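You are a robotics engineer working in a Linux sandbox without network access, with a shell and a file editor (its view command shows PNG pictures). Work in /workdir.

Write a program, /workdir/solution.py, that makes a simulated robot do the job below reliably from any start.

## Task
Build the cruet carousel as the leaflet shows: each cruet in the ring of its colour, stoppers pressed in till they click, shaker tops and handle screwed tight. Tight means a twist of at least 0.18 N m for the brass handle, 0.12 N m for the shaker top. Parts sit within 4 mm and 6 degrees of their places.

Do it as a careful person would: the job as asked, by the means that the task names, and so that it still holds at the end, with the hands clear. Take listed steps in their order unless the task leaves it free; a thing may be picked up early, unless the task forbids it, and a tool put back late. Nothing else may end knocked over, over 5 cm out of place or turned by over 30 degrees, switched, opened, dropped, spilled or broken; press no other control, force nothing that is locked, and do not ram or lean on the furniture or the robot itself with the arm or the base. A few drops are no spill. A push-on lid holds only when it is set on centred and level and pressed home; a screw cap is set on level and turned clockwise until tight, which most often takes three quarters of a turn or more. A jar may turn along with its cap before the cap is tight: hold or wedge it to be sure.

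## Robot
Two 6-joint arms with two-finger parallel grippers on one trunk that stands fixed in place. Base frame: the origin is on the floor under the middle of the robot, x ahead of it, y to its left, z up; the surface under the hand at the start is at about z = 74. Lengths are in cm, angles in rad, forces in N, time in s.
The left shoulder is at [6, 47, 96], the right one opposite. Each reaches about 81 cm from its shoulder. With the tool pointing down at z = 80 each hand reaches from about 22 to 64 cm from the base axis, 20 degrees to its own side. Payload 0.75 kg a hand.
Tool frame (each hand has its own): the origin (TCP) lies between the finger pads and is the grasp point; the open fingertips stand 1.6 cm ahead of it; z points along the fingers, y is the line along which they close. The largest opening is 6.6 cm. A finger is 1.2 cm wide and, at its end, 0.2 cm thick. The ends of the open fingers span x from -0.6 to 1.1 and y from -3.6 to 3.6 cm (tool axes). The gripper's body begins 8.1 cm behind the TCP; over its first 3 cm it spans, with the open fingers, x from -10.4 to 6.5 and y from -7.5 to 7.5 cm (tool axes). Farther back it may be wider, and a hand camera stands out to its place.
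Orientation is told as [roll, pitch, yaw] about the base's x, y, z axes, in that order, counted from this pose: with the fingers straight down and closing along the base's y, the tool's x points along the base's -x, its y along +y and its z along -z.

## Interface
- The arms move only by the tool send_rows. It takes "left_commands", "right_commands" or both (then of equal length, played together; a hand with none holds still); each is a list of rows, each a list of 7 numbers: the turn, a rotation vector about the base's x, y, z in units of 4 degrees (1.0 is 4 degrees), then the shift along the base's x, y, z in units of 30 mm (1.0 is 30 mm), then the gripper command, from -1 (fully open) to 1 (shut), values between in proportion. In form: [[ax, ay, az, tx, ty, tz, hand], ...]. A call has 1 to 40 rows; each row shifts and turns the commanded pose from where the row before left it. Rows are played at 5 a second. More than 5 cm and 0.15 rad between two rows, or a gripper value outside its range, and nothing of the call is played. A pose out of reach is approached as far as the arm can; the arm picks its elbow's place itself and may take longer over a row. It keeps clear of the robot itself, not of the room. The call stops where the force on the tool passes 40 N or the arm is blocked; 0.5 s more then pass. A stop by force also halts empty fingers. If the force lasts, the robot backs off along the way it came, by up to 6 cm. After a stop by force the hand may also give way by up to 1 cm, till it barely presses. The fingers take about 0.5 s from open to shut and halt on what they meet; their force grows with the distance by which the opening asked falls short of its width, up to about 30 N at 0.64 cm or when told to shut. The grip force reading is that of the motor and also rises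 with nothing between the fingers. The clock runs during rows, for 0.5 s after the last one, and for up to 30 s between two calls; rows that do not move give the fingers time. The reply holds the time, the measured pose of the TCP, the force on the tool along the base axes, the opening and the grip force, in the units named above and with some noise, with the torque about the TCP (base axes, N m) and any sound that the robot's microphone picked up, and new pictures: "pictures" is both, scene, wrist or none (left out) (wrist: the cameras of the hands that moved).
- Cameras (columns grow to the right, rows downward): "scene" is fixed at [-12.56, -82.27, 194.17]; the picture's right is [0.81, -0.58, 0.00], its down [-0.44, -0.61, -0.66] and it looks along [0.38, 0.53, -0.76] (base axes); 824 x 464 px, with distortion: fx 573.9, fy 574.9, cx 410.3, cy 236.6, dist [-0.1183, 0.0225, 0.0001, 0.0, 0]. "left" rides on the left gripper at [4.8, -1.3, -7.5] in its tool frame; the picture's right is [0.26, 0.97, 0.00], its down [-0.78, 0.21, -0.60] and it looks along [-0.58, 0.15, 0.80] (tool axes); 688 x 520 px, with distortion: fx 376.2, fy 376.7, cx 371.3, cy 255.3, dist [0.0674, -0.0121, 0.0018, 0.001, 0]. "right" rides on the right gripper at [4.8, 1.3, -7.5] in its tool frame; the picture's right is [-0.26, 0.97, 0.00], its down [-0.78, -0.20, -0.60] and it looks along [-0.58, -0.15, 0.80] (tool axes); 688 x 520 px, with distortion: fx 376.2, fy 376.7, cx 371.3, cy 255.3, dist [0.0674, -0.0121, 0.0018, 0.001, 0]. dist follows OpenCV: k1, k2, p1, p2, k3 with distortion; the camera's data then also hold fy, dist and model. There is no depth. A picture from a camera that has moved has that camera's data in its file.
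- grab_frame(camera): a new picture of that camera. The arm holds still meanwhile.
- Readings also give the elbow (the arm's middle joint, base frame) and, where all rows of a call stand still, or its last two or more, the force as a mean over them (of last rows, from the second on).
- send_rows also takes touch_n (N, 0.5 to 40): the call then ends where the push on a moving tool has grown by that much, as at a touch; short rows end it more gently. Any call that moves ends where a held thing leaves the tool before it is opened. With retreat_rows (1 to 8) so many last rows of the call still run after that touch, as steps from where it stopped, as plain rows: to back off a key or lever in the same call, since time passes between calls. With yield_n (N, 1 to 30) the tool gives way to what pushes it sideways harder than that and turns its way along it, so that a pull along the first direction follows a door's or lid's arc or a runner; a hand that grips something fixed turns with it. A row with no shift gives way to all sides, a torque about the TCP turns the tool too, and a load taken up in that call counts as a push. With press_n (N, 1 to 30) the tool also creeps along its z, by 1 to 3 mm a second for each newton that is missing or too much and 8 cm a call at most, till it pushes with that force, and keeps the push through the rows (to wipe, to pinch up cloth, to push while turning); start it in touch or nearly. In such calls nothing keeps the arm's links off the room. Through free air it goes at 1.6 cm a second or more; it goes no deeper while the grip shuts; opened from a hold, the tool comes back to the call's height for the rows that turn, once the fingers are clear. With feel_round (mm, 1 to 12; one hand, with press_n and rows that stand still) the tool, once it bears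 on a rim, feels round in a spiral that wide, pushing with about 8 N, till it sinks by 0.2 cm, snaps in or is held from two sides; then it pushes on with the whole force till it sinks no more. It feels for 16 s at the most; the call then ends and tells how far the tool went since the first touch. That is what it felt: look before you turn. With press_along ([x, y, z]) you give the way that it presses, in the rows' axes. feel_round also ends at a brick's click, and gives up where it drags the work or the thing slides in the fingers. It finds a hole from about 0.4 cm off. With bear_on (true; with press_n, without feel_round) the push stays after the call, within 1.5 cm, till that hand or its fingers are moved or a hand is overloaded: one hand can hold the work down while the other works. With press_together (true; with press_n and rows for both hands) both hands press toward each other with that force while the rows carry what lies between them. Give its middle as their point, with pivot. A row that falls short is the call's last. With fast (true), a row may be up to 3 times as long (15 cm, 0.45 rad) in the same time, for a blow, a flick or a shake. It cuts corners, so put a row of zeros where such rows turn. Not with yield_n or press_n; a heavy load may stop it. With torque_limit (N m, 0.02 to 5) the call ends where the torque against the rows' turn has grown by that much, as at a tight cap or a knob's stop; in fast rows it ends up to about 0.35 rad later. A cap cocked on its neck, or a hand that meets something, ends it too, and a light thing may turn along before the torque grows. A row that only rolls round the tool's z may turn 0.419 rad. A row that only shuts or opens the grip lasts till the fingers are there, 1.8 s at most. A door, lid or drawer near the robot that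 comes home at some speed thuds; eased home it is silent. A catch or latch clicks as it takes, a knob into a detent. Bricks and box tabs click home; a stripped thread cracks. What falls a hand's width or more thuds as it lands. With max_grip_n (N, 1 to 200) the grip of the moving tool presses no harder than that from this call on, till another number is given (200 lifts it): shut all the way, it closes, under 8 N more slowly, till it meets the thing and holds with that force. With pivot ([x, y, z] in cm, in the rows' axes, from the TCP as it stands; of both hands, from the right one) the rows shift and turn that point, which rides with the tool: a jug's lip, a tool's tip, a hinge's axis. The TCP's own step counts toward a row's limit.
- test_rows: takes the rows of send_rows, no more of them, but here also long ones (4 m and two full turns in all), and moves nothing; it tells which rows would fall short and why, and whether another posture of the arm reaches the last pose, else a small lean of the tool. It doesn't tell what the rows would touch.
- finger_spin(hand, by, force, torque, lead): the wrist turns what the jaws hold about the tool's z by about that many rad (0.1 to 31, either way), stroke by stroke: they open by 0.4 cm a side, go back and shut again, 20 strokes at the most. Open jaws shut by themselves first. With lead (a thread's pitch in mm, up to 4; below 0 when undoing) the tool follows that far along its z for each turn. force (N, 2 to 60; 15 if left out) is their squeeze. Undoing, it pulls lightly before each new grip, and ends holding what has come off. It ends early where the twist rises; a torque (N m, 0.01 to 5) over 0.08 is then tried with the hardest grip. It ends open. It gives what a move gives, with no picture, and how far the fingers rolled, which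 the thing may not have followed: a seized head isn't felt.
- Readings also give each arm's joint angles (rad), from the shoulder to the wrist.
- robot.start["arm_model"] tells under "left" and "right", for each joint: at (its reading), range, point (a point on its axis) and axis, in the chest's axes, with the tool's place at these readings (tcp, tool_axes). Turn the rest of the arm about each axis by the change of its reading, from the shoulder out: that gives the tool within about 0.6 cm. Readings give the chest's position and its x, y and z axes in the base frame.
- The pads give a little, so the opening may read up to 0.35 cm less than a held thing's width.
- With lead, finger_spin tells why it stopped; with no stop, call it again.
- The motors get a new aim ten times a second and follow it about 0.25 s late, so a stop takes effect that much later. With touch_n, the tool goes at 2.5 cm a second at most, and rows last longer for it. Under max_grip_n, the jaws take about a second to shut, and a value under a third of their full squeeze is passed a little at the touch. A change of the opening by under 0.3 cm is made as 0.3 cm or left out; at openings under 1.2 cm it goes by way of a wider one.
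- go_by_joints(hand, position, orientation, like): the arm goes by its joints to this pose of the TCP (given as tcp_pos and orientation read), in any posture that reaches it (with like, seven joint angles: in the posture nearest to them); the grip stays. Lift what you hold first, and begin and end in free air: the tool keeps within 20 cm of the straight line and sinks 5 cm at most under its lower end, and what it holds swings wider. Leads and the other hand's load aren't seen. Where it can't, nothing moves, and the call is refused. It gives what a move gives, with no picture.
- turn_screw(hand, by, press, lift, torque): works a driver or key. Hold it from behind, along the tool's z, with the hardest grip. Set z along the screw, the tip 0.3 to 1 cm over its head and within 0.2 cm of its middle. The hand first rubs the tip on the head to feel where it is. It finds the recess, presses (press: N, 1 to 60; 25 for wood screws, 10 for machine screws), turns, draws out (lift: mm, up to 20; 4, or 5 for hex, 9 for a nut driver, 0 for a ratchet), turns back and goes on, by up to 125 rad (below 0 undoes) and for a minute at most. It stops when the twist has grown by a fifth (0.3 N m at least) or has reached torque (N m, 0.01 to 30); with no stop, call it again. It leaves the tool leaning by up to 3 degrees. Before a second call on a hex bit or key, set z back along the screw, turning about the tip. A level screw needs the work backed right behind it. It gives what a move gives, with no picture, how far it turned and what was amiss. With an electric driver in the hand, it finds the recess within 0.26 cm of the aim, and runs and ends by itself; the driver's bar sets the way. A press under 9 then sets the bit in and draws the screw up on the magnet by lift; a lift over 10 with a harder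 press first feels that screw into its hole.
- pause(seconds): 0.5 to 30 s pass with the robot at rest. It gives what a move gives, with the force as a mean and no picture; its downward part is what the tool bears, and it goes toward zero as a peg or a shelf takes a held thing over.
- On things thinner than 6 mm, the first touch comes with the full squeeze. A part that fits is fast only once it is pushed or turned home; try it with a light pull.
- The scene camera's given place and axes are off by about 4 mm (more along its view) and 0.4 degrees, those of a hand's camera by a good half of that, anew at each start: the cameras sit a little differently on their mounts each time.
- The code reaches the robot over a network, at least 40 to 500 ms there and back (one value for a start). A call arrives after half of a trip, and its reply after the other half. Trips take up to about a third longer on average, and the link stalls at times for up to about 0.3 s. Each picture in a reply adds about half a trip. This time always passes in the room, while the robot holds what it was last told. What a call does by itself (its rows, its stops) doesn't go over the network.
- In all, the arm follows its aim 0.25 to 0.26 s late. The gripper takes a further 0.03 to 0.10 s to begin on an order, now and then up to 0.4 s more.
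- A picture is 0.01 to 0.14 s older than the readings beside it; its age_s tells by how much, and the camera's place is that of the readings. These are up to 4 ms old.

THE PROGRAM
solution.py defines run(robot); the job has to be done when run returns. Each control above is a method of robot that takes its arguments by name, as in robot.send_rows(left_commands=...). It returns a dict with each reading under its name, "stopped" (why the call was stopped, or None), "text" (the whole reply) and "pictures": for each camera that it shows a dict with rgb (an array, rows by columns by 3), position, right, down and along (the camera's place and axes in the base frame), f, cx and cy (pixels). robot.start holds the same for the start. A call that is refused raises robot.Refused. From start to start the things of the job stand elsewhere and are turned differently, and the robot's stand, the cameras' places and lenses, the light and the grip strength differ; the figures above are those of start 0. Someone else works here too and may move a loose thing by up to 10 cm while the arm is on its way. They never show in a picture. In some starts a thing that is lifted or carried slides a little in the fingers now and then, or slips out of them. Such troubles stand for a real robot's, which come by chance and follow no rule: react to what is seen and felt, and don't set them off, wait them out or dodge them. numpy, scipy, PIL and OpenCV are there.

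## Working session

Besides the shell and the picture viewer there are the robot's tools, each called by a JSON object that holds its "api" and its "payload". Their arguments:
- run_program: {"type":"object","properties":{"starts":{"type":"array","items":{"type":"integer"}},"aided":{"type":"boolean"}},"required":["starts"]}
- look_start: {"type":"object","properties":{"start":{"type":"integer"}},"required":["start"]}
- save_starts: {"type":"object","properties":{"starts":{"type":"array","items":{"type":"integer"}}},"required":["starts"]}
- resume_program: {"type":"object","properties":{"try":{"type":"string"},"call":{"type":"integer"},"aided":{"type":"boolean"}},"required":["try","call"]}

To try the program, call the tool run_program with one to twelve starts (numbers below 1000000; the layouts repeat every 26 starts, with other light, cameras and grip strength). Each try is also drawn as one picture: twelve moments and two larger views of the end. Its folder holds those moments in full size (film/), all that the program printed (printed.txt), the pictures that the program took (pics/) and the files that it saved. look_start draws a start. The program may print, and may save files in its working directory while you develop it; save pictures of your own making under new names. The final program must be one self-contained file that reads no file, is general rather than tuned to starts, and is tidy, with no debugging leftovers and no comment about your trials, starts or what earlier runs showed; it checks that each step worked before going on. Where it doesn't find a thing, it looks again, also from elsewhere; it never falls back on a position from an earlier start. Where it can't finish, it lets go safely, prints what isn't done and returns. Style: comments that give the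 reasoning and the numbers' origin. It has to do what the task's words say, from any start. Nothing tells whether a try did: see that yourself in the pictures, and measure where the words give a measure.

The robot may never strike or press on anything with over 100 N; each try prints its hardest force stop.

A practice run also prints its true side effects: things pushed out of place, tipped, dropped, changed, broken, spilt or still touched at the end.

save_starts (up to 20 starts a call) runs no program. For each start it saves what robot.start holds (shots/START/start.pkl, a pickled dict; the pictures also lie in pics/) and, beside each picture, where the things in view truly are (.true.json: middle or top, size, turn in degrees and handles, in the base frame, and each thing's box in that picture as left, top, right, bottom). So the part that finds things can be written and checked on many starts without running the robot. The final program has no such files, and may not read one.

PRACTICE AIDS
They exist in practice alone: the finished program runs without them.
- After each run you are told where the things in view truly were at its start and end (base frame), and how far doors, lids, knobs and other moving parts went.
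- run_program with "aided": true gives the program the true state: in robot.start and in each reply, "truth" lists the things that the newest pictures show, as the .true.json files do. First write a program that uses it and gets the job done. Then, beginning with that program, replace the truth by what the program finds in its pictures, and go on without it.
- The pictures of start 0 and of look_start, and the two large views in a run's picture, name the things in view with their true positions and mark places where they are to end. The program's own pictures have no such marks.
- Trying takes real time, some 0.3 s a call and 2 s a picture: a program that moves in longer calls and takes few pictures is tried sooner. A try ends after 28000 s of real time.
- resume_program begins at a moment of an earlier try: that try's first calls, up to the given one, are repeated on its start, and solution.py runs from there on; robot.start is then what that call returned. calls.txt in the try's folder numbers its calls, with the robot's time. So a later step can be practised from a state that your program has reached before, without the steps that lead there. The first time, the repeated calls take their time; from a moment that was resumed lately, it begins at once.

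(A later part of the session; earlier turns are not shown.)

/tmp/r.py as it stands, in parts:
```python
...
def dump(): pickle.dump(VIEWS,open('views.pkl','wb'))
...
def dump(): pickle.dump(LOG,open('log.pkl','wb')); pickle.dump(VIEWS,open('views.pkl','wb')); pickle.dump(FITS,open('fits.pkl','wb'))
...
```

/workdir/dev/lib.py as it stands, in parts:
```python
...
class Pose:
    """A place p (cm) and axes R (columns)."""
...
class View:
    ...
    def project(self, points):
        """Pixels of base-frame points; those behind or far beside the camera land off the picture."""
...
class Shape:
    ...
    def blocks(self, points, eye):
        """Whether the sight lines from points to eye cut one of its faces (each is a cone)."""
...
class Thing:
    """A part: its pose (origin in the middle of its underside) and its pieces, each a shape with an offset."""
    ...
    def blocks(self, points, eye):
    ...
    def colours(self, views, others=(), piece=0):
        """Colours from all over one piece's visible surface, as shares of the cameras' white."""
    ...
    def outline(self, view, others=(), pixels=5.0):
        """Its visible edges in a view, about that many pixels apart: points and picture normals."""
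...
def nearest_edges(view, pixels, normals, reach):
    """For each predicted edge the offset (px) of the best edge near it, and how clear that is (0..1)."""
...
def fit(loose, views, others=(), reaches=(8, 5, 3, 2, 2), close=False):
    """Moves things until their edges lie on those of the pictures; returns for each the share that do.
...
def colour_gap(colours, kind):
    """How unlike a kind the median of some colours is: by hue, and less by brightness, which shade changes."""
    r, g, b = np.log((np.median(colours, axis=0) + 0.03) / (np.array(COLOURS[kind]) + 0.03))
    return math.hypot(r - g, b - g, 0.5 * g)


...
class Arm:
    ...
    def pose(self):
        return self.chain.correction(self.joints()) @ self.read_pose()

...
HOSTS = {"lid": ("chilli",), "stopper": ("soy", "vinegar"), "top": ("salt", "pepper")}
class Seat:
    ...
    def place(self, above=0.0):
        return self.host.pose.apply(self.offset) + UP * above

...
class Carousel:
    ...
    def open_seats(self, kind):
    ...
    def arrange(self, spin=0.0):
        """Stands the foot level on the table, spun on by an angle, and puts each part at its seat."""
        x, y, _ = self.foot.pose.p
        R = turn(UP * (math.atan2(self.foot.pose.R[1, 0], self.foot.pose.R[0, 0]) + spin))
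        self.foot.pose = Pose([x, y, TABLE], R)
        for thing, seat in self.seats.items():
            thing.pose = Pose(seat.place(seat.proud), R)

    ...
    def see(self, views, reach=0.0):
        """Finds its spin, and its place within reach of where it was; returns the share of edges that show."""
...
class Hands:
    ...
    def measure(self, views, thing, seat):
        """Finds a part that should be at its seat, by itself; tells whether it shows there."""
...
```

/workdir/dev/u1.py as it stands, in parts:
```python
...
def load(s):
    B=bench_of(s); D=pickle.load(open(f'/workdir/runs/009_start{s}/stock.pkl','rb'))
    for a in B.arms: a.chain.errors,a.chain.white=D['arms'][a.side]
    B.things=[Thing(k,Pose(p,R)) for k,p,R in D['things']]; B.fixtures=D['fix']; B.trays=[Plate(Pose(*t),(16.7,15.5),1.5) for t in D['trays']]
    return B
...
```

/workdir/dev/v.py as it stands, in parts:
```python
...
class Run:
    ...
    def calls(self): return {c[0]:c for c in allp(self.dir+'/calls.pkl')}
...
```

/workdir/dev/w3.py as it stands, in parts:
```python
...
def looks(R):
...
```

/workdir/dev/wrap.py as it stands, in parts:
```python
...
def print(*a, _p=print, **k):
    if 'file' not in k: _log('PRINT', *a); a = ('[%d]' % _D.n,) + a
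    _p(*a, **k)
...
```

View /workdir/v/a.png

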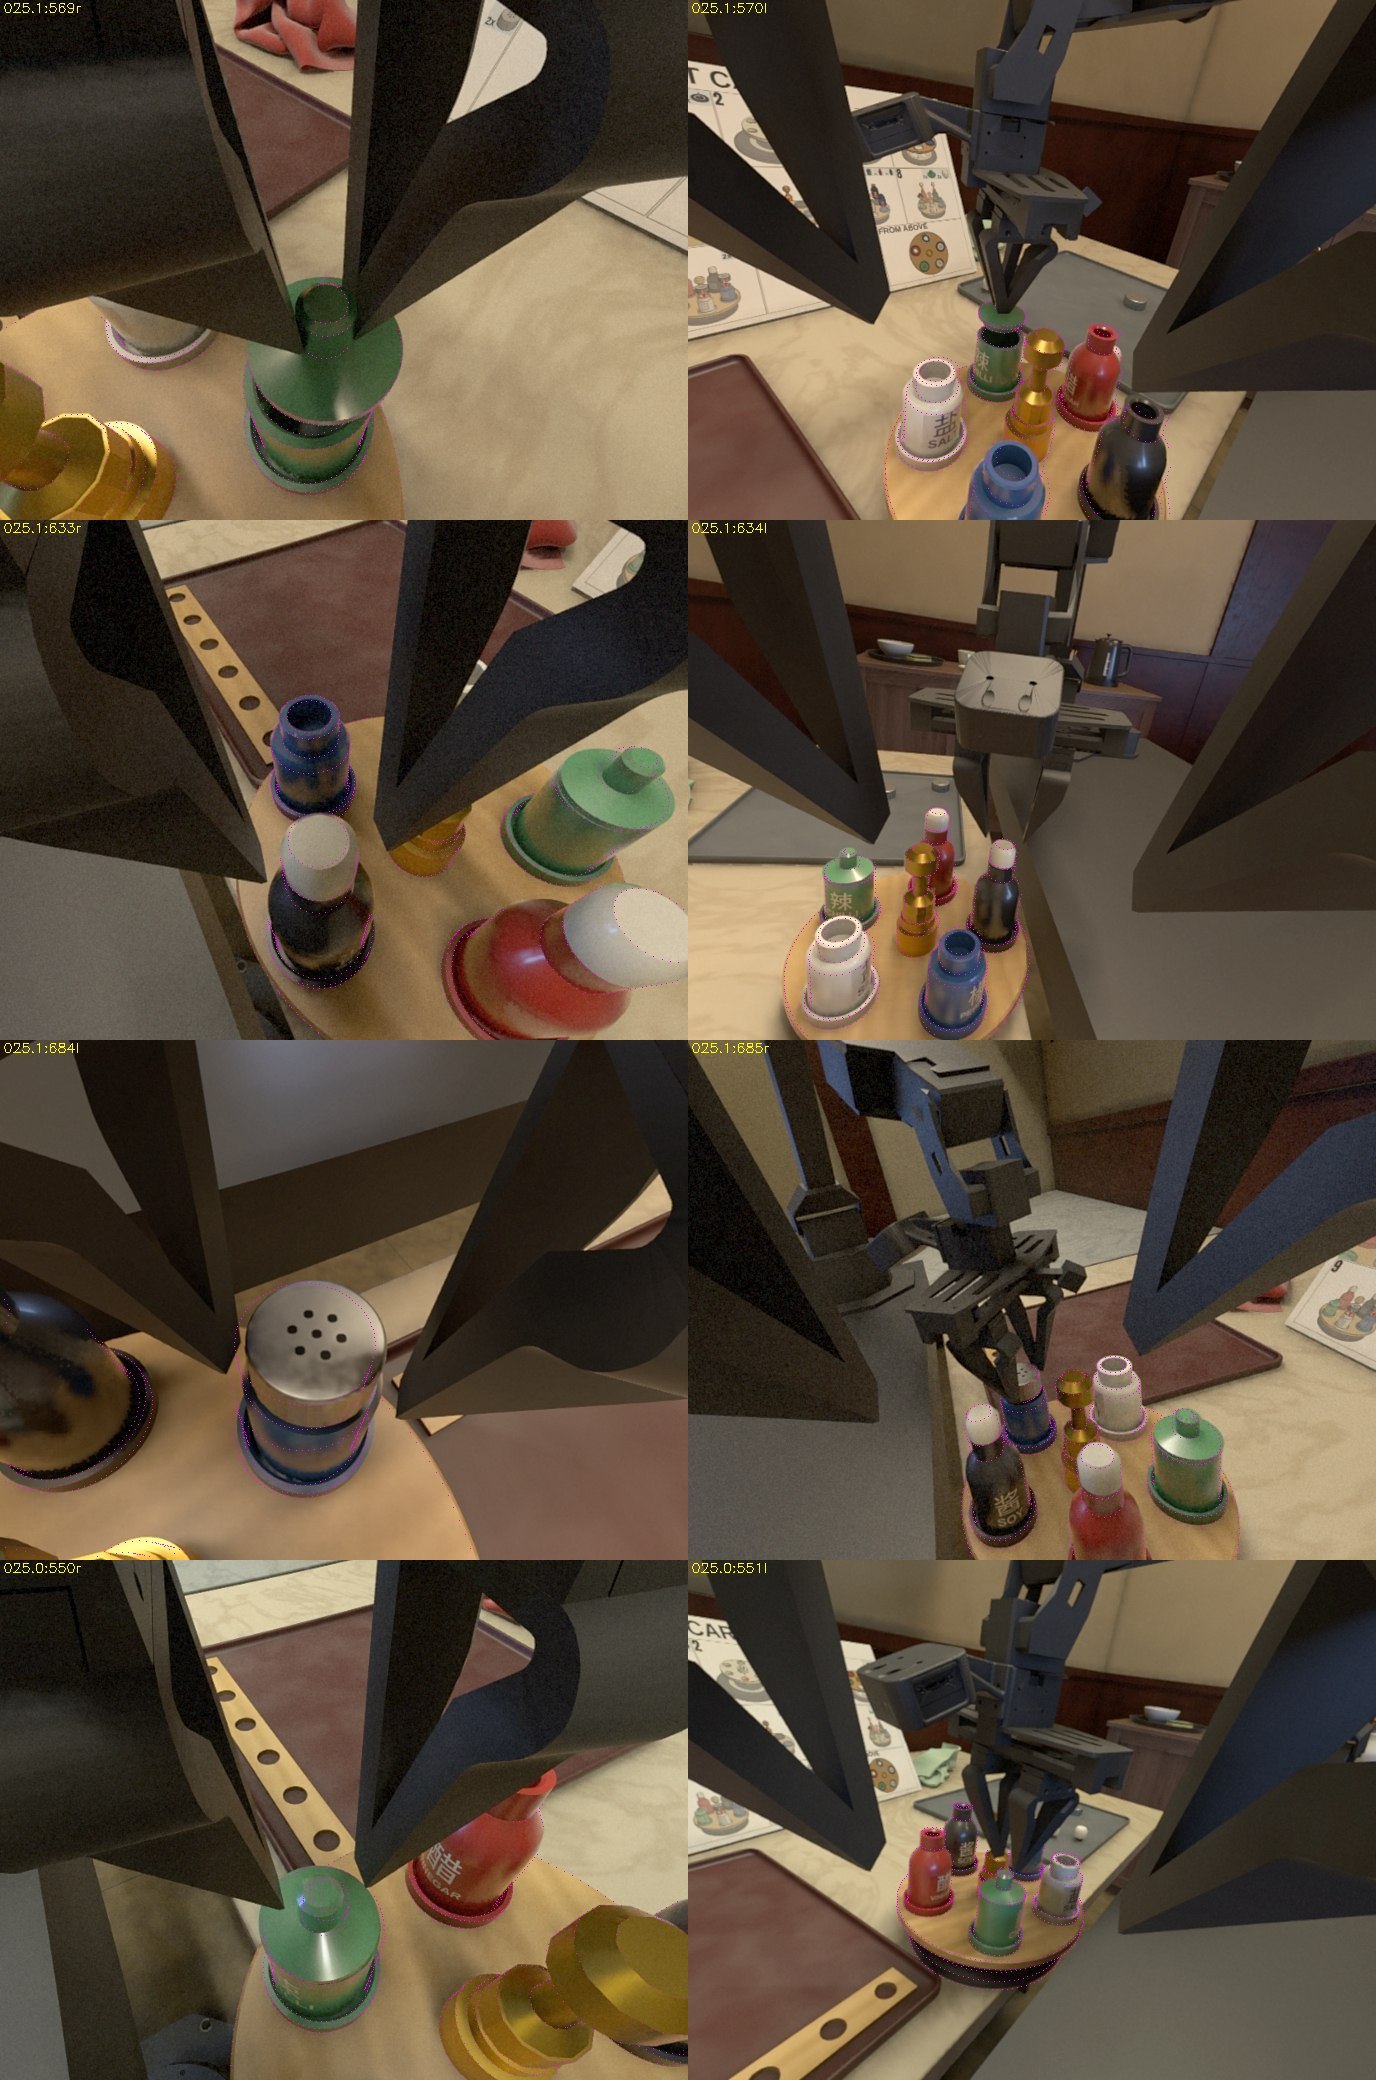

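```bash
cd /workdir/dev; cat > w4.py <<'EOF'
from w3 import *
def hid(t,host,V,things):
    good,count=0,5.0
    oth=[x for x in things if x is not t]
    for v in V:
        P,N=host.outline(v,oth,3.0)
        if len(P):
            k=t.blocks(P,v.pose.p)
            # well inside the silhouette
            if k.sum()>3:
                off,clear=nearest_edges(v,v.project(P[k]),N[k],2)
                good+=(clear/(1+(off/1.0)**2)**2).sum(); count+=k.sum()
    return good/count
D=collections.defaultdict(list)
for name in sys.argv[1:]:
    R=Run(name.replace('.','_start'))
    for n,k,J,C,V,held in looks(R):
        if k<14 or (k>=24 and n>900): continue
        if C.see(V)<.25: continue
        cases=[(t,seat,1) for t,seat in C.seats.items() if t.kind in HOSTS]
        for kind in HOSTS:
            for seat in C.open_seats(kind):
                if any(np.linalg.norm((h.pose.p-seat.place())[:2])<2 for h in held): continue
                cases.append((Thing(kind,Pose(seat.place())),seat,0))
        for t,seat,here in cases:
            things=J.bench.things
            J.measure(V,t,seat); sh=fit([([t],(1e-3,)*6)],V,things,(2,))[t]
            cnt=sum(len(t.outline(v,things)[0]) for v in V)
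            col=t.colours(V,things); g=colour_gap(col,t.kind) if len(col) else 9
            D[t.kind,here].append((sh,hid(t,seat.host,V,things),g,cnt,name,n,seat.host.kind)); C.arrange()
pickle.dump(dict(D),open('w4.pkl','wb'))
for key in sorted(D):
    a=sorted(D[key],key=lambda x:x[0]-x[1]); 
    print(key,len(a),'diff',np.percentile([x[0]-x[1] for x in a],[0,5,25,50,75,95,100]),'col',np.percentile([x[2] for x in a],[0,5,25,50,75,95,100]))
    for x in (a[:5] if key[1] else a[-5:]): print('    %.2f %.2f %.2f %d %s:%d %s'%x)
EOF
time python w4.py 025.0 025.1 025.3 025.24
```

```text
('lid', 0) 15 diff [-0.2  -0.19 -0.15 -0.09 -0.02  0.05  0.06] col [0.23 0.31 0.42 0.48 0.56 0.58 0.59]
    0.29 0.32 0.55 69 025.3:553 chilli
    0.34 0.36 0.48 33 025.1:513 chilli
    0.33 0.28 0.56 75 025.3:509 chilli
    0.18 0.14 0.59 37 025.3:505 chilli
    0.23 0.17 0.55 63 025.1:509 chilli
('lid', 1) 25 diff [0.21 0.23 0.4  0.48 0.51 0.55 0.55] col [0.03 0.04 0.07 0.09 0.13 0.14 0.16]
    0.40 0.19 0.13 145 025.1:634 chilli
    0.37 0.15 0.06 94 025.3:586 chilli
    0.37 0.14 0.04 110 025.3:596 chilli
    0.56 0.23 0.05 97 025.1:591 chilli
    0.55 0.21 0.08 123 025.1:606 chilli
('stopper', 0) 46 diff [-0.22 -0.19 -0.12 -0.03  0.05  0.27  0.45] col [0.13 0.14 0.26 0.43 0.71 1.29 9.  ]
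    0.44 0.26 0.33 55 025.1:591 soy
    0.25 0.00 0.49 10 025.3:544 vinegar
    0.28 0.00 1.17 8 025.3:544 soy
    0.49 0.19 1.25 18 025.24:464 soy
    0.61 0.15 1.01 17 025.3:509 vinegar
('stopper', 1) 39 diff [0.39 0.44 0.45 0.49 0.57 0.6  0.62] col [0.01 0.01 0.04 0.05 0.09 0.16 0.23]
    0.56 0.17 0.03 32 025.1:756 soy
    0.57 0.14 0.04 30 025.1:685 soy
    0.62 0.19 0.05 37 025.1:697 vinegar
    0.67 0.24 0.01 38 025.1:712 vinegar
    0.64 0.20 0.23 25 025.1:666 vinegar
('top', 0) 117 diff [-0.49 -0.31 -0.15 -0.07  0.    0.1   0.23] col [0.03 0.05 0.12 0.45 0.81 9.   9.  ]
    0.12 0.00 9.00 20 025.1:501 pepper
    0.13 0.00 0.88 4 025.0:543 pepper
    0.47 0.29 0.45 21 025.24:518 pepper
    0.31 0.12 0.29 19 025.0:510 salt
    0.32 0.09 0.28 22 025.0:501 salt
('top', 1) 15 diff [0.17 0.23 0.4  0.48 0.56 0.61 0.67] col [0.11 0.15 0.25 0.4  4.84 9.   9.  ]
    0.17 0.00 0.26 111 025.1:744 pepper
    0.26 0.00 9.00 73 025.1:844 pepper
    0.51 0.16 0.43 154 025.1:697 pepper
    0.50 0.12 0.24 139 025.1:712 pepper
    0.56 0.15 0.38 150 025.1:670 pepper
real	1m7.851s
user	1m7.826s
sys	0m0.650s
```

```bash
cd /workdir/runs; awk '$1>=474 && $1<=535' 025_start24/log.txt | cut -c1-190; echo; awk '$1>=403 && $1<=430' 025_start0/log.txt | cut -c1-190
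```

```text
 476  868.2      fit chil 0.43 [0.  0.1 0. ]
 477  870.7    .push R miss [-2.4  0.4 -1.7] F [-2.   0.4  1.8] z 81.80
 478  872.5    .push R miss [-1.9  1.1 -0.7] F [2.1 1.  1.7] z 78.60
 479  873.5    .push R miss [-0.7  0.4  0.7] F [-2.5 -1.1  2. ] z 78.30
 480  875.0    .shut w 3.89 grip 33.0
 481  876.0   >insert R seat[31.62 -5.45 78.63] .
 482  879.8    .watch L[27.04 13.86 92.72]/0.54
 483  881.9    !! stopped in row 6 (right hand): the held thing left the tool; the commanded pose is now the measured one
 484  882.8 PRINT Trying again, since the chilli slipped out of the hand.
 484  882.8 >free_hands
 484  882.8  >let_go L
 487  885.5  >miss chilli[ 49.17 -15.59  87.68]
 487  885.5  >let_go R
 498  898.5 >spot v chilli 1
 498  898.5    fit chil 0.11 [0.1 0.3 0. ]
 498  898.5    fit chil 0.09 [0.2 0.  0. ]
 498  898.5    fit chil 0.11 [-0.5 -0.1  0. ]
 498  898.5    fit chil 0.12 [-0.6  0.4  0. ]
 498  898.5    fit chil 0.38 [-0.7 -0.3  0. ]
 498  898.5    fit chil 0.21 [-0.1  0.1  0. ]
 498  898.5    fit chil 0.14 [-0.6  0.   0. ]
 498  898.5    fit chil 0.11 [-0.2 -0.1  0. ]
 498  898.5    fit chil 0.14 [0.1 0.4 0. ]
 498  898.5    fit chil 0.15 [0.1 0.  0. ]
 498  898.5    fit chil 0.16 [0.  0.1 0. ]
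 498  898.5    fit chil 0.10 [0.5 0.6 0. ]
 498  898.5    fit chil 0.09 [-0.3  0.   0. ]
 498  898.5    fit chil 0.07 [-0.5  0.2  0. ]
 498  898.5    fit chil 0.08 [0.  0.7 0. ]
 498  898.5    fit chil 0.17 [0.1 0.4 0. ]
 498  898.5    fit chil 0.18 [ 0.1 -0.1  0. ]
 498  898.5    fit chil 0.11 [ 1.4 -0.1  0. ]
 498  898.5    fit chil 0.10 [-0.2 -0.2  0. ]
 498  898.5    fit chil 0.32 [-0.3 -0.2  0. ]
 498  898.5    fit chil 0.10 [0.3 0.3 0. ]
 498  898.5    fit chil 0.11 [0.  0.2 0. ]
 498  898.5    fit chil 0.09 [-0.5  0.2  0. ]
 498  898.5    fit chil 0.11 [ 0.2 -0.3  0. ]
 498  898.5    fit chil 0.16 [ 0.1 -0.2  0. ]
 498  898.5    fit chil 0.19 [ 0.1 -0.1  0. ]
 498  898.5    fit chil 0.18 [ 0.1 -0.1  0. ]
 498  898.5 <spot [chilli[45.64 -6.41 74.  ]] cpu 5
 498  898.5 >fit_one soy vinegar chilli salt pepper
 498  898.5  >mount vinegar[ 55.93 -24.24  74.5 ] seat[29.26  2.22 78.58] plan(2.30 r 0.15)
 498  898.5   >pick vinegar[ 55.93 -24.24  74.5 ] plan(2.30 r 0.15)
 500  906.1      fit vine 0.56 [ 0.  -0.2  0. ]
 501  908.0    .push R miss [-1.5  2.4 -0.7] F [-6.3 -3.9  1.4] z 82.12
 502  909.9    .push R miss [0.1 2.5 1.8] F [1.1 0.7 2.5] z 78.92
 503  910.9    .push R miss [0.  2.3 1.8] F [1.4 1.  2.1] z 78.62
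 504  912.4    .shut w 3.85 grip 33.1
 505  913.4   >insert R seat[29.26  2.22 78.58] .
 506  916.8    .watch L[18.16 18.36 93.72]/0.56
 508  923.8    .approach R miss [ 0.8 -1.2 -0.9] F [-0.8  0.7  1.8] z 84.61
 510  923.8      fit foot 0.31 plat 0.37 coll 0.27 hand 0.40 pepp 0.38 salt 0.29 soy 0.34 [-0.4 -0.   0.5]
 510  923.8      fit vine 0.27 foot 0.31 plat 0.38 coll 0.34 hand 0.43 pepp 0.37 salt 0.19 soy 0.35 [-0.   0.   0.2] [-0.1  0.1  0.1]
 510  923.8    .look hold [0.99 0.01 4.34] tilt 0.1 w 3.85
 511  926.2    .approach R miss [-0.1 -0.1  0.9] F [1.1 0.4 1.9] z 84.22
 512  927.2    .push R miss [-0.2 -1.2 -1.6] F [-1.7 -6.4  1.1] z 83.37
 513  928.0    .push R miss [0.6 0.8 0.8] F [0.9 2.3 4.3] z 82.85
 513  928.0   >let_go R
 518  931.5     fit foot 0.33 plat 0.37 coll 0.22 hand 0.35 pepp 0.36 salt 0.18 soy 0.29 [ 0.2 -0.2  0.5]
 518  931.5     fit vine 0.37 [-0.5 -0.8  1.7]
 518  931.5   .measure vinegar True off [-0.5 -0.8  1.1] tilt 0.4
 518  931.5 == STEP 18 cruet cpu 66 MB 291
 518  931.5 >fit_one soy vinegar chilli salt pepper
 518  931.5  >mount chilli[45.64 -6.41 74.  ] seat[31.56 -5.42 78.58] plan(1.99 r 0.15)
 518  931.5   >pick chilli[45.64 -6.41 74.  ] plan(1.99 r 0.15)
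 520  937.9      fit chil 0.28 [-0.1  0.1  0. ]
 521  940.5    .push R miss [-1.7 -0.8 -6.4] F [11.6 11.6 -2.4] z 81.42
 522  942.9    .push R miss [-4.4 -1.8 -4.1] F [-5.1 -5.   2.2] z 78.22
 523  943.9    .push R miss [-2.2 -1.6 -2.6] F [-7.4 -7.6  1.8] z 77.92
 524  945.3    .shut w 3.78 grip 33.1
 525  947.3   >insert R seat[31.56 -5.42 78.58] .
 525  947.3    >park R
 527  956.2    .watch L[15.8   6.41 92.63]/0.54
 529  961.0    .approach R miss [4.1 1.7 5.4] F [-0.9 -1.4  7.6] z 83.98
 531  961.0      fit foot 0.31 plat 0.26 coll 0.23 hand 0.29 pepp 0.29 salt 0.29 soy 0.33 vine 0.43 [0.1 0.5 0.2]
 531  961.0      fit chil 0.15 foot 0.35 plat 0.30 coll 0.31 hand 0.40 pepp 0.31 salt 0.27 soy 0.31 vine 0.39 [-0.6 -0.3  0.4] [-0.3  0.3  0.5]
 531  961.0      fit chil 0.21 foot 0.36 plat 0.35 coll 0.52 hand 0.49 pepp 0.32 salt 0.30 soy 0.29 vine 0.36 [-0.5  0.8  0.1] [-0.1  0.4  0.3]
 531  961.0 PRINT Trying again, since the chilli does not lie in the hand as it should.
 531  961.0 >free_hands
 531  961.0  >let_go L
 534  964.8  >put_back R
 535  965.6   >put_down R [ 47.8 -27.   74.5]/3.14 .

 403  811.7   fit foot 0.00 plat 0.51 coll 0.37 hand 0.44 [-0.1  0.3  0.5]
 403  811.7 .read_rings ['soy', 'vinegar', 'chilli', 'salt', 'pepper']
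 403  811.7 == STEP 14 cruet cpu 53 MB 290
 403  811.7 >fit_one soy vinegar chilli salt pepper
 403  811.7  >mount pepper[ 41.09 -30.04  74.5 ] seat[ 29.96 -14.38  78.58] plan(2.48 r 0.00)
 403  811.7   >pick pepper[ 41.09 -30.04  74.5 ] plan(2.48 r 0.00)
 405  815.3      fit pepp 0.55 [0.2 0.3 0. ]
 406  818.4    .push R miss [-0.1  0.1  1.1] F [0.6 0.4 2.3] z 81.60
 407  820.4    .push R miss [ 0.1 -1.5 -0.3] F [1.  0.9 3.2] z 78.40
 408  821.5    .push R miss [-0.1 -1.   0.6] F [1.1 0.2 2.1] z 78.10
 409  823.1    .shut w 3.84 grip 29.7
 410  824.2   >insert R seat[ 29.96 -14.38  78.58] .
 411  827.7    .watch L[20.61  3.08 92.61]/0.54
 412  829.9    !! stopped in row 5 (right hand): the held thing left the tool; the commanded pose is now the measured one
 413  831.0 PRINT Trying again, since the pepper slipped out of the hand.
 413  831.0 >free_hands
 413  831.0  >let_go L
 416  834.1  >miss pepper[ 39.98 -27.53  80.65]
 416  834.1  >let_go R
 427  850.9 >spot v pepper 1
 427  850.9    fit pepp 0.56 [0.5 0.4 0. ]
 427  850.9    fit pepp 0.11 [-0.1  0.1  0. ]
 427  850.9    fit pepp 0.19 [ 0.1 -0.2  0. ]
 427  850.9    fit pepp 0.11 [0.1 0.  0. ]
 427  850.9 <spot [pepper[ 40.73 -29.59  74.5 ]] 
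 427  850.9 >fit_one soy vinegar chilli salt pepper
 427  850.9  >mount pepper[ 40.73 -29.59  74.5 ] seat[ 29.96 -14.38  78.58] plan(2.48 r 0.00)
 427  850.9   >pick pepper[ 40.73 -29.59  74.5 ] plan(2.48 r 0.00)
 429  853.8      fit pepp 0.51 [-0.3  0.   0. ]
 430  856.3    .push R miss [2.4 0.1 0.6] F [1.2 0.3 2.4] z 81.60
```

```bash
cd /workdir/dev; python - <<'EOF'
from v import *
for name,a,b in (('025_start24',480,485),('025_start0',409,414)):
    R=Run(name); C=R.calls()
    for n in range(a,b+1):
        c=C[n]; r=c[3]
        print(n,c[1],len(c[2].get('right_commands',[])),r['t'],r['right_tcp_pos'],r['right_grip_width'],r['right_finger_force'],r['stopped'])
EOF
grep -h "hold" /workdir/runs/025_start*/log.txt | wc -l; cat /workdir/runs/025_start24/printed.txt | tail -5; ls /workdir/runs/025_start24/
```

```text
480 send_rows 1 875.0 [49.38, -14.83, 78.04] 3.89 33.0 None
481 send_rows 2 876.0 [49.14, -14.99, 78.96] 3.89 33.3 None
482 send_rows 0 879.8 [49.15, -14.99, 79.11] 3.89 33.0 None
483 send_rows 16 881.9 [49.23, -14.69, 91.19] 0.0 25.3 stopped in row 6 (right hand): the held thing left the tool; the commanded pose is now the measured one
484 send_rows 2 882.8 [49.25, -14.7, 91.2] 0.0 24.9 None
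485 send_rows 0 884.0 [49.26, -14.7, 91.21] 0.0 25.4 None
409 send_rows 1 823.1 [41.28, -30.23, 78.02] 3.84 29.7 None
410 send_rows 2 824.2 [41.16, -30.31, 79.44] 3.84 29.6 None
411 send_rows 0 827.7 [41.17, -30.31, 79.52] 3.84 29.8 None
412 send_rows 10 829.9 [40.13, -27.68, 84.1] 0.0 20.9 stopped in row 5 (right hand): the held thing left the tool; the commanded pose is now the measured one
413 send_rows 2 831.0 [40.14, -27.67, 84.1] 0.0 21.0 None
414 send_rows 0 832.3 [40.14, -27.67, 84.1] 0.0 21.2 None
136
[537] Trying again, since the chilli does not lie in the hand as it should.
[543] Trying again, since the chilli does not lie in the hand as it should.
[549] Trying again, since the chilli does not lie in the hand as it should.
[555] Stopped at 18 cruet : the chilli does not lie in the hand as it should
[561] While clearing the hands: the chilli does not lie in the hand as it should.
calls.pkl
calls.txt
film
film.png
fits.pkl
log.txt
pics
printed.txt
solution.py
st
views.pkl
```

```bash
cd /workdir/runs; awk '$1>=299 && $1<=398' 025_start0/log.txt | grep -vE "fit |push" | cut -c1-130 | sed 's/  */ /g' | grep -v "^ *$" | head -90
```

```text
 299 536.7 .measure handle True off [ 0.5 -0.3 7.6] tilt 0.0
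 299 536.7 == STEP 12 screw the handle tight cpu 49 MB 290
 299 536.7 >screw handle[29.74 -7.5 82.42]
 299 536.7 >screw_stroke handle[29.74 -7.5 82.42]
 299 536.7 <screw_stroke stroke(3.21 r handle -5.60 [29.7 -7.53 88.22]/0.00) 
 300 541.8 .watch L[11.25 -1.43 99.11]/0.55
 303 548.4 .measure handle True off [ 0.1 -0.2 7.3] tilt 0.4
 306 552.9 .shut w 2.49 grip 29.9
 308 566.7 .bear R miss [-0.1 -0.5 -0.6] F [-0.4 -1.2 7. ] n 57 f 2 w 2.49 tw 0.041
 312 569.1 .measure handle True off [ 0.4 -0.3 6.7] tilt 0.3
 316 585.0 .shut w 2.49 grip 29.8
 318 602.3 .bear R miss [-0. 0.9 0.1] F [ 5.5 10.5 5.5] n 57 f 2 w 2.49 tw 0.049
 322 604.7 .measure handle True off [ 0.4 -0.4 5.4] tilt 0.4
 326 620.5 .shut w 2.52 grip 30.0
 327 622.0 !! stopped in row 3 (right hand): the torque grew by the amount asked; the commanded pose is now the measured one
 327 622.0 .bear R miss [-0.6 -0. 1.2] F [0.3 1.4 0.2] n 57 f 2 w 2.52 tw -0.010
 328 623.7 .bear R miss [-0.3 -0.2 -0.1] F [-1.8 -2.8 4.8] n 1 f 2 w 2.52 tw 0.019
 329 625.5 .bear R miss [-0.1 -0.3 -0.2] F [-4. -5.4 6.3] n 1 f 2 w 2.52 tw 0.015
 330 627.2 .bear R miss [-0.1 -0.3 -0.1] F [-1.1 -1.1 6.6] n 1 f 2 w 2.52 tw 0.027
 331 628.9 .bear R miss [-0.1 -0.4 -0.1] F [-1.1 -1.6 7.2] n 1 f 2 w 2.52 tw 0.019
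 332 630.6 .bear R miss [-0.1 -0.4 -0.1] F [-0.9 -0.7 7.7] n 1 f 2 w 2.52 tw -0.002
 334 643.3 .bear R miss [-0.3 -0.2 -0.8] F [0.2 0.6 8.5] n 52 f 2 w 2.52 tw 0.070
 338 645.7 .measure handle True off [ 0.4 -0.2 4.5] tilt 0.3
 342 661.3 .shut w 2.49 grip 29.9
 344 679.0 .bear R miss [-0.3 0.1 -0.1] F [-0.4 0.6 4.3] n 57 f 2 w 2.52 tw -0.017
 348 681.4 .measure handle True off [ 0.5 -0.4 3.2] tilt 0.4
 352 697.1 .shut w 2.49 grip 29.9
 353 698.5 !! stopped in row 4 (right hand): the torque grew by the amount asked; the commanded pose is now the measured one
 353 698.5 .bear R miss [0.4 0.7 1.2] F [-0.1 -0.6 -0.3] n 57 f 2 w 2.49 tw 0.019
 354 700.2 .bear R miss [ 0.8 0.5 -0.1] F [-1. -1.6 2.9] n 1 f 2 w 2.49 tw -0.015
 355 701.9 .bear R miss [ 0.9 0.1 -0.1] F [ 0.5 -0.2 2.2] n 1 f 2 w 2.49 tw 0.014
 356 703.7 .bear R miss [ 1. 0.1 -0. ] F [ 0.2 -0.7 3.3] n 1 f 2 w 2.49 tw 0.046
 357 705.4 .bear R miss [ 1. -0.1 -0.1] F [-0.5 0. 3.9] n 1 f 2 w 2.49 tw 0.025
 358 707.1 .bear R miss [ 1.1 -0.2 -0.1] F [-0.9 -3.5 4.8] n 1 f 2 w 2.49 tw 0.055
 360 719.8 .bear R miss [-0.1 1.1 -0.8] F [ 3. 2.7 10.5] n 52 f 2 w 2.49 tw 0.068
 364 722.2 .measure handle True off [ 0.3 -0.3 1.9] tilt 0.4
 368 738.1 .shut w 2.49 grip 30.0
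 369 739.8 !! stopped in row 5 (right hand): the torque grew by the amount asked; the commanded pose is now the measured one
 369 739.8 .bear R miss [0.4 0.6 1.2] F [-2.8 -2.9 -0.1] n 57 f 2 w 2.49 tw -0.041
 370 741.5 .bear R miss [ 0.9 0.4 -0.1] F [2.6 3.7 8.2] n 1 f 2 w 2.49 tw -0.009
 371 743.2 .bear R miss [ 0.9 0.1 -0.1] F [1.4 1. 6.8] n 1 f 2 w 2.49 tw 0.028
 372 744.9 .bear R miss [ 1. -0. -0.1] F [2.3 0.1 7.5] n 1 f 2 w 2.49 tw -0.001
 373 746.6 .bear R miss [ 0.9 -0.2 -0.1] F [ 0.8 -0.9 5. ] n 1 f 2 w 2.49 tw 0.015
 374 748.3 .bear R miss [ 0.9 -0.2 -0.1] F [ 0. -1.4 5. ] n 1 f 2 w 2.49 tw 0.014
 376 761.0 .bear R miss [-0.2 0.8 -0.9] F [4.7 7.2 7.9] n 52 f 2 w 2.49 tw 0.057
 380 763.4 .measure handle True off [ 0.4 -0.2 1.1] tilt 0.3
 384 779.0 .shut w 2.49 grip 30.3
 385 780.5 !! stopped in row 4 (right hand): the torque grew by the amount asked; the commanded pose is now the measured one
 385 780.5 .bear R miss [-0.8 -0.2 1.2] F [-1.6 -3.3 0.4] n 57 f 2 w 2.49 tw -0.001
 386 782.2 .bear R miss [-0.4 -0.4 -0.1] F [-3.3 -4.9 3.9] n 1 f 2 w 2.49 tw 0.078
 387 783.9 .bear R miss [-0.3 -0.4 -0.2] F [-0.7 0.3 13.7] n 1 f 2 w 2.49 tw 0.033
 388 785.6 .bear R miss [-0.2 -0.4 -0.1] F [ 0.9 0.8 11.7] n 1 f 2 w 2.49 tw 0.003
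 389 787.3 .bear R miss [-0.3 -0.5 -0.1] F [-2. -4.7 6.4] n 1 f 2 w 2.49 tw 0.046
 390 789.0 .bear R miss [-0.3 -0.4 -0.1] F [-3.2 -5.1 6.6] n 1 f 2 w 2.49 tw 0.076
 391 795.0 !! stopped in row 25 (right hand): the torque grew by the amount asked; the commanded pose is now the measured one
 391 795.0 .bear R miss [-0.2 0.3 0.4] F [-2.4 -3.7 0.2] n 52 f 2 w 2.49 tw -0.124
 392 796.7 .bear R miss [-0.5 -0.7 -0.4] F [2.7 5.4 2.2] n 1 f 2 w 2.49 tw 0.314
 393 798.4 .bear R miss [-0.5 -0.5 -0.4] F [1.1 0.7 1.9] n 1 f 2 w 2.49 tw 0.442
 397 800.9 .measure handle True off [0.4 0. 0.4] tilt 0.1
 398 803.1 == STEP 13 read the rings' colours cpu 53 MB 290
 398 803.1 >park L
```

```bash
cd /workdir/runs; awk '$1>=666 && $1<=1010' 025_start1/log.txt | grep -E "bear|measure|!!|stroke" | sed -E 's/ +/ /g; s/\.bear L miss //; s/stopped in row ([0-9]+).*/stop \1/; s/\[ /[/g; s/ w [0-9.]+//; s/^ //' | cut -d' ' -f1,3- | awk '/n 1 /{printf "%s ", $NF; next} {print ""; printf "%s | ", $0}' | cut -c1-260
```

```text
666 .measure top True off [-0.4 0.1 6.3] tilt 2.5 | 
666 >screw_stroke top[26.28 7.11 83.75] | 
666 <screw_stroke stroke(3.21 l top -5.60 [26.28 7.16 85.65]/0.00)  | 
666 >screw_stroke top[26.28 7.11 83.75] | 
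666 <screw_stroke stroke(3.21 l top -5.60 [26.28 7.16 85.65]/0.00)  | 
670 .measure top True off [0.3 0.3 6.2] tilt 0.5 | 
674 !! stop 9 | 
674 [0.3 -1. 2.4] F [2.3 -4.2 4.3] n 57 f 10 tw -0.035 | 0.032 0.027 0.048 0.007 -0.002 
681 [2.6 0.1 -1.3] F [2.4 -3.7 17.4] n 47 f 10 tw 0.027 | 
685 .measure top False off [0.2 -0.1 2.6] tilt 0.6 | 
691 >screw_stroke top[26.49 7.19 83.51] | 
691 <screw_stroke stroke(3.21 l top -5.60 [26.48 7.24 85.41]/0.00)  | 
691 >screw_stroke top[26.49 7.19 83.51] | 
691 <screw_stroke stroke(3.21 l top -5.60 [26.48 7.24 85.41]/0.00)  | 
697 .measure top True off [0.1 0.7 3.9] tilt 0.5 | 
701 !! stop 3 | 
701 [0.8 -0. 3.2] F [-0.8 2.3 1.6] n 57 f 10 tw 0.013 | 0.030 0.001 0.008 0.030 0.032 
708 [6.6 0.8 -1.5] F [4.3 -3.2 18.6] n 52 f 10 tw 0.148 | 
712 .measure top True off [0.6 -0.5 1. ] tilt 1.8 | 
717 !! stop 4 | 
717 [-0.9 0.2 2.9] F [-0.5 2.2 2.2] n 57 f 10 tw 0.003 | 0.061 0.129 0.100 0.150 0.119 
724 [7.4 1.6 -0.5] F [4. -4.6 17.3] n 52 f 10 tw 0.143 | 
728 .measure top True off [0.6 -0.4 1.6] tilt 1.7 | 
733 !! stop 9 | 
733 [4.8 1.5 1.4] F [-1.2 1.4 5. ] n 57 f 10 tw -0.009 | 0.119 0.118 0.115 0.113 0.083 
740 [7.5 0.9 -0. ] F [6. -6.1 15.9] n 47 f 10 tw 0.112 | 
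744 .measure top False off [-0.2 -0.3 2.6] tilt 1.6 | 
750 >screw_stroke top[28.31 7.8 83.52] | 
750 <screw_stroke stroke(3.21 l top -5.60 [28.3 7.85 85.42]/0.00)  | 
750 >screw_stroke top[28.31 7.8 83.52] | 
750 <screw_stroke stroke(3.21 l top -5.60 [28.3 7.85 85.42]/0.00)  | 
756 .measure top True off [0.1 -0. 0.8] tilt 2.3 | 
760 !! stop 9 | 
760 [3. 0.1 1.8] F [-0.9 0.5 3.6] n 57 f 10 tw -0.015 | 0.149 0.134 0.144 0.085 0.107 
766 !! stop 30 | 
766 [9. 6.9 -0.2] F [-1.1 0.3 3.8] n 47 f 10 tw 0.032 | 0.031 0.149 0.094 0.163 0.075 
772 [3.5 -1. -1.2] F [2. -1.6 11.9] n 17 f 10 tw 0.176 | 
776 .measure top True off [-0.8 -0.6 1.9] tilt 2.5 | 
781 !! stop 4 | 
781 [0.4 1.6 2.6] F [-0.6 0.8 2.7] n 57 f 10 tw 0.040 | 0.079 0.104 0.117 0.215 0.056 
788 [5.7 0.4 -0.6] F [4.6 -4.3 18. ] n 52 f 10 tw 0.142 | 
792 .measure top True off [0.8 -0.5 1.7] tilt 1.5 | 
797 !! stop 9 | 
797 [3.7 3.9 1.3] F [-0.3 2. 4.3] n 57 f 10 tw -0.046 | 0.105 0.074 0.144 0.089 0.136 
803 !! stop 30 | 
803 [3.6 -0. 1.3] F [-1.8 1.4 4.9] n 48 f 10 tw -0.040 | 0.110 0.158 0.167 0.157 0.198 
809 [6.8 2.6 1.2] F [-0.7 4.3 17.4] n 18 f 10 tw 0.134 | 
813 .measure top True off [0.2 0.5 1.3] tilt 1.6 | 
818 !! stop 8 | 
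818 [1.2 0.7 2. ] F [-1.3 1.9 3.7] n 57 f 10 tw -0.036 | 0.117 0.114 0.116 0.083 0.114 
824 !! stop 33 | 
824 [3.3 1.5 -1.1] F [-1.5 1.6 4.4] n 48 f 10 tw -0.061 | 0.046 0.108 0.140 0.108 0.118 
830 [0.4 1.4 -1.9] F [-1.3 1.6 11.5] n 14 f 10 tw 0.167 | 
834 .measure top True off [0.2 0. 2.4] tilt 1.3 | 
840 [6.6 0.8 -2.6] F [3.4 -3.1 15.8] n 57 f 10 tw 0.104 | 
844 .measure top False off [-0.2 -0.3 0.8] tilt 1.7 | 
850 >screw_stroke top[30.21 7.75 83.36]/2deg | 
850 <screw_stroke stroke(3.21 l top -5.60 [30.2 7.8 85.26]/0.00)  | 
850 >screw_stroke top[30.21 7.75 83.36]/2deg | 
850 <screw_stroke stroke(3.21 l top -5.60 [30.2 7.8 85.26]/0.00)  | 
856 .measure top True off [0.1 0.2 1.6] tilt 2.6 | 
860 !! stop 5 | 
860 [-0.6 1. 2.8] F [-1.9 2.3 1.9] n 57 f 10 tw -0.036 | 0.112 0.097 0.158 0.055 0.144 
867 [4.9 1.2 -0.3] F [4.2 -4. 17. ] n 51 f 10 tw 0.063 | 
871 .measure top True off [0. 0.2 0.2] tilt 0.6 | 
876 !! stop 6 | 
876 [-2.1 0.1 2.6] F [-1.4 2.8 2.8] n 57 f 10 tw -0.046 | 0.151 0.165 0.147 0.168 0.137 
883 [3.7 0.5 -0.4] F [3.8 -3.8 16.6] n 50 f 10 tw 0.149 | 
887 .measure top True off [-0.6 0.1 1.8] tilt 0.3 | 
892 !! stop 15 | 
892 [3.9 1.4 2.2] F [3.7 -5.2 4.6] n 57 f 10 tw -0.007 | 0.118 0.154 0.153 0.112 0.151 
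899 [3.5 2. -0.9] F [0.3 -1.2 17.2] n 42 f 10 tw 0.071 | 
903 .measure top True off [-0.1 0.3 1.8] tilt 0.3 | 
908 !! stop 14 | 
908 [2.6 -0.1 1.5] F [-1.6 1.5 4.1] n 57 f 10 tw -0.076 | 0.178 0.112 0.123 0.072 0.102 
914 !! stop 22 | 
914 [3.5 2.5 0.1] F [-0.8 2.4 4.3] n 42 f 10 tw -0.019 | 0.045 0.173 0.183 0.156 0.235 0.156 0.185 0.176 0.142 0.110 0.133 0.131 0.168 0.090 0.138 0.146 0.136 0.088 0.118 0.108 0.105 0.160 0.179 
941 .measure top True off [-0.2 0. 1.6] tilt 0.7 | 0.020 0.133 0.182 0.152 0.176 0.147 0.129 0.064 0.145 0.131 0.113 0.099 0.131 0.111 0.082 0.094 0.144 0.080 0.113 0.131 0.133 0.081 0.112 0.132 0.132 0.205 0.129 0.094 0.149 0.158 0.123 0.118 0.063 0.107 0.147
1005 .measure top True off [-0.1 -0. 1.5] tilt 0.4 | 0.092 
```

```bash
cd /workdir/runs; ls; for r in 02[0-4]*; do echo "== $r"; wc -l < $r/printed.txt; done; cat ../dev/ex17.py; tail -60 024*/printed.txt | cut -c1-200
```

```text
002_start1
004_start0
005_start0
005_start3
005_start9
006_start0
007_start0
008_start0
008_start9
009_start0
009_start1
009_start10
009_start18
009_start19
009_start20
009_start24
009_start3
009_start4
009_start9
010_start1
011_start1
012_start1
013_start1
014_start1
015_start1
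016_start1
017_start1
018_start1
019_start1
020_start1
020_start24
021_start1
022_start1
023_start1
024_start1
025_start0
025_start1
025_start19
025_start24
025_start3
025_start9
== 020_start1
24
== 020_start24
24
== 021_start1
30
== 022_start1
13
== 023_start1
13
== 024_start1
25
def tr(B):
    B.observer.look(); d={}
    for t in B.link.reply['truth']['things'] if isinstance(B.link.reply['truth'],dict) else B.link.reply['truth']:
        if t['name'] in('pepper shaker','shaker top','bamboo platter') and t['centre'][2]>77: d[t['name'][:1]]=[v for k,v in t.items() if 'turn' in k or 'yaw' in k][0],t['centre'][2]
    return d
def stroke(a,start,c,angles,force):
    path=[]
    for x in angles:
        R=turn(UP*x); q=a.joints_for(Pose(c-R@c,R)@start); path.append(q+a.chain.jacobian(q)[:3].T@(-UP*force/100)/STIFF)
    if not a.link.send({a:a.rows_for(path)+[row(np.zeros(6),a.grip)]*2}): a.strain=a.aim-a.joints()
def go(robot):
    B=resumed(robot,'021_start1'); T=B.things; L,R=B.left,B.right; link=B.link; B.observer=L; TAG[0]='screw'
    h=T['pepper']; seat=lambda: h.pose.apply(UP*4.66); Rr=R.pose().R
    relax(R); print(tr(B)); R.set_opening(4.3); c=held_pose(R).p
    P=Pose([c[0],c[1],h.pose.p[2]+5.17+.25+1.6],attitude(R.bearing(c)))
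    for f in(6,11,11,16,16,21):
        stroke(R,P,c,[1.4],0); R.set_opening(0,max_grip_n=200); S=R.pose(); S=Pose([c[0],c[1],S.p[2]],P.R)
        bear(R,Pose(S.p,turn(UP*1.4)@P.R),f)
        for i in range(4):
            S.p[2]=R.pose().p[2]
            stroke(R,S,c,np.linspace(1.4-.7*i,.7-.7*i,6)[1:],f); print(f,'%.1f'%(10*(R.pose().p[2]-P.p[2])),R.reading('ft_torque')[2],R.reading('wrist_force')[2],tr(B),[x for x in extra(R) if 'heard' in x] or '')
        relax(R); R.set_opening(4.3)
{'b': (-119.0, 79.2), 'p': (21.0, 81.7), 's': (139.0, 84.6)}
6 1.4 0.03 14.5 {'b': (-118.0, 79.2), 'p': (20.0, 81.6), 's': (99.0, 84.5)} 
6 1.2 0.0 14.3 {'b': (-118.0, 79.2), 'p': (19.0, 81.6), 's': (58.0, 84.5)} 
6 0.8 0.05 12.7 {'b': (-119.0, 79.2), 'p': (17.0, 81.6), 's': (18.0, 84.4)} 
6 0.6 0.01 12.7 {'b': (-118.0, 79.2), 'p': (17.0, 81.6), 's': (-22.0, 84.4)} 
11 -0.3 0.05 22.0 {'b': (-117.0, 79.2), 'p': (16.0, 81.5), 's': (-62.0, 84.3)} 
11 -1.6 0.05 20.2 {'b': (-118.0, 79.2), 'p': (15.0, 81.5), 's': (-102.0, 84.3)} 
11 -2.0 0.0 22.9 {'b': (-119.0, 79.2), 'p': (14.0, 81.5), 's': (-141.0, 84.3)} 
11 -2.3 0.0 21.5 {'b': (-117.0, 79.2), 'p': (14.0, 81.5), 's': (179.0, 84.2)} 
11 0.2 0.03 19.7 {'b': (-119.0, 79.3), 'p': (12.0, 81.5), 's': (139.0, 84.2)} 
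11 -0.7 0.09 20.5 {'b': (-121.0, 79.3), 'p': (10.0, 81.5), 's': (99.0, 84.1)} 
11 -1.0 0.07 20.5 {'b': (-121.0, 79.2), 'p': (10.0, 81.5), 's': (59.0, 84.1)} 
11 -1.3 0.1 21.4 {'b': (-120.0, 79.2), 'p': (10.0, 81.5), 's': (19.0, 84.1)} 
16 -0.6 0.1 26.0 {'b': (-118.0, 79.3), 'p': (12.0, 81.5), 's': (-21.0, 84.0)} 
16 -3.8 0.1 24.7 {'b': (-121.0, 79.3), 'p': (6.0, 81.5), 's': (-55.0, 84.0)} 
16 -7.3 0.32 28.5 {'b': (-124.0, 79.2), 'p': (-27.0, 81.5), 's': (-87.0, 84.0)} 
16 -7.3 0.43 36.2 {'b': (-124.0, 79.2), 'p': (-66.0, 81.5), 's': (-127.0, 84.1)} 
16 -4.2 0.19 23.4 {'b': (-126.0, 79.2), 'p': (-95.0, 81.6), 's': (-156.0, 84.1)} 
16 -7.1 0.36 31.0 {'b': (-126.0, 79.2), 'p': (-130.0, 81.6), 's': (169.0, 84.1)} 
16 -6.7 -0.11 2.8 {'b': (-124.0, 79.2), 'p': (-160.0, 81.6), 's': (139.0, 84.1)} 
16 -7.1 0.12 18.2 {'b': (-124.0, 79.2), 'p': (151.0, 81.6), 's': (90.0, 84.1)} 
21 15.3 -0.02 0.4 {'b': (-126.0, 79.2), 'p': (167.0, 81.6), 's': (106.0, 84.1)} 
21 9.5 0.04 13.1 {'b': (-127.0, 79.3), 'p': (166.0, 81.5), 's': (105.0, 84.0)} 
21 9.3 0.07 21.7 {'b': (-125.0, 79.3), 'p': (167.0, 81.5), 's': (106.0, 84.0)} 
21 9.3 0.18 20.9 {'b': (-126.0, 79.3), 'p': (165.0, 81.5), 's': (104.0, 84.0)} 
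```

```bash
free -m; nproc; cat /sys/fs/cgroup/memory.max 2>/dev/null; cd /workdir/runs; for r in 009_* 025_*; do echo $r $(stat -c %y $r/solution.py | cut -c12-19) $(stat -c %y $r/printed.txt | cut -c12-19) $(ls -t $r/pics/*.png | tail -1 | xargs stat -c %y | cut -c12-19) $(stat -c %y $r/views.pkl | cut -c12-19); done; df -h /workdir | tail -1; du -sh 025_start0
```

```text
               total        used        free      shared  buff/cache   available
Mem:            3984         301        3745          13         124        3683
Swap:              0           0           0
2
009_start0 12:02:58 12:04:52 00:00:00 12:04:52
009_start1 12:03:41 12:05:29 00:00:00 12:05:29
009_start10 12:02:56 12:04:45 00:00:00 12:04:45
009_start18 12:02:13 12:03:54 00:00:00 12:03:54
009_start19 12:02:15 12:04:18 00:00:00 12:04:18
009_start20 12:02:56 12:04:55 00:00:00 12:04:55
009_start24 12:03:45 12:05:19 00:00:00 12:05:19
009_start3 12:02:56 12:04:42 00:00:00 12:04:42
009_start4 12:02:14 12:04:21 00:00:00 12:04:21
009_start9 12:02:12 12:04:22 00:00:00 12:04:22
025_start0 14:58:37 15:45:54 00:00:00 15:45:31
025_start1 14:58:36 16:55:36 00:00:00 16:53:02
025_start19 14:58:37 15:21:59 00:00:00 15:21:59
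025_start24 14:59:09 15:30:20 00:00:00 15:30:20
025_start3 14:59:09 15:50:20 00:00:00 15:49:39
025_start9 14:58:36 15:31:12 00:00:00 15:31:10
/dev/vda        252G  3.5G   78G   5% /
113M	025_start0
```

```bash
cd /workdir/dev; python - <<'EOF'
from v import *
R=Run('025_start1'); C=R.calls()
print(C[720][3]['text'][:1800])
D=pickle.load(open('w3.pkl','rb'))
a=sorted(D['ball',0],key=lambda x:-x[0]); print([('%.2f'%x[0],x[1],x[2]) for x in a[:16]])
a=sorted(D['ball',1],key=lambda x:x[0]); print([('%.2f'%x[0],x[1],x[2]) for x in a[:24]])
EOF
```

```text
t: 1453.5
left_tcp_pos: [27.02, 8.17, 84.95]
left_orientation: [0.019, -0.028, 1.346]
left_wrist_force: [1.8, 0.6, 15.8]
left_mean force: [2.08, -0.22, 15.68]
left_ft_torque: [0.17, -0.24, 0.09]
left_grip_width: 3.27
left_finger_force: 33.2
left_joint angles: [1.077, 0.471, 0.0, 1.628, -0.003, 1.075, 2.423]
left_elbow: [14.99, 30.4, 119.99]
right_tcp_pos: [23.1, -12.9, 97.56]
right_orientation: [0.037, -0.523, 1.538]
right_wrist_force: [0.4, 0.4, -0.4]
right_mean force: [-0.12, 0.03, 0.24]
right_ft_torque: [0.0, 0.03, 0.01]
right_grip_width: 6.57
right_finger_force: 0.0
right_joint angles: [0.942, -0.126, 0.0, 2.096, 0.449, 0.799, -0.862]
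right_elbow: [7.3, -45.28, 126.5]
left joints allow a turn about the tool's z of: [5.411, -0.524]
chest position: [-0.01, -0.02, 95.99]
chest axes: [[1.0, 0.0, 0.0001], [0.0, 1.0, 0.0], [-0.0001, 0.0, 1.0]]
[('0.78', '025.0', 237), ('0.65', '025.24', 224), ('0.52', '025.19', 203), ('0.48', '025.19', 195), ('0.44', '025.0', 129), ('0.41', '025.0', 121), ('0.40', '025.19', 120), ('0.39', '025.24', 141), ('0.36', '025.1', 110), ('0.36', '025.19', 100), ('0.36', '025.1', 102), ('0.36', '025.19', 128), ('0.32', '025.0', 101), ('0.31', '025.19', 108), ('0.30', '025.3', 108), ('0.29', '025.19', 183)]
[('0.00', '025.0', 141), ('0.00', '025.0', 175), ('0.00', '025.0', 183), ('0.00', '025.0', 195), ('0.00', '025.0', 203), ('0.00', '025.1', 142), ('0.00', '025.1', 150), ('0.00', '025.1', 162), ('0.00', '025.1', 170), ('0.00', '025.1', 199), ('0.00', '025.1', 199), ('0.00', '025.1', 207), ('0.00', '025.1', 219), ('0.00', '025.1', 228), ('0.00', '025.3', 160), ('0.00', '025.3', 168), ('0.00', '025.3', 180), ('0.00', '025.3', 180), ('0.00', '025.3', 188), ('0.00', '025.3', 188), ('0.00', '025.3', 200), ('0.00', '025.3', 208), ('0.00', '025.24', 161), ('0.00', '025.24', 169)]
```

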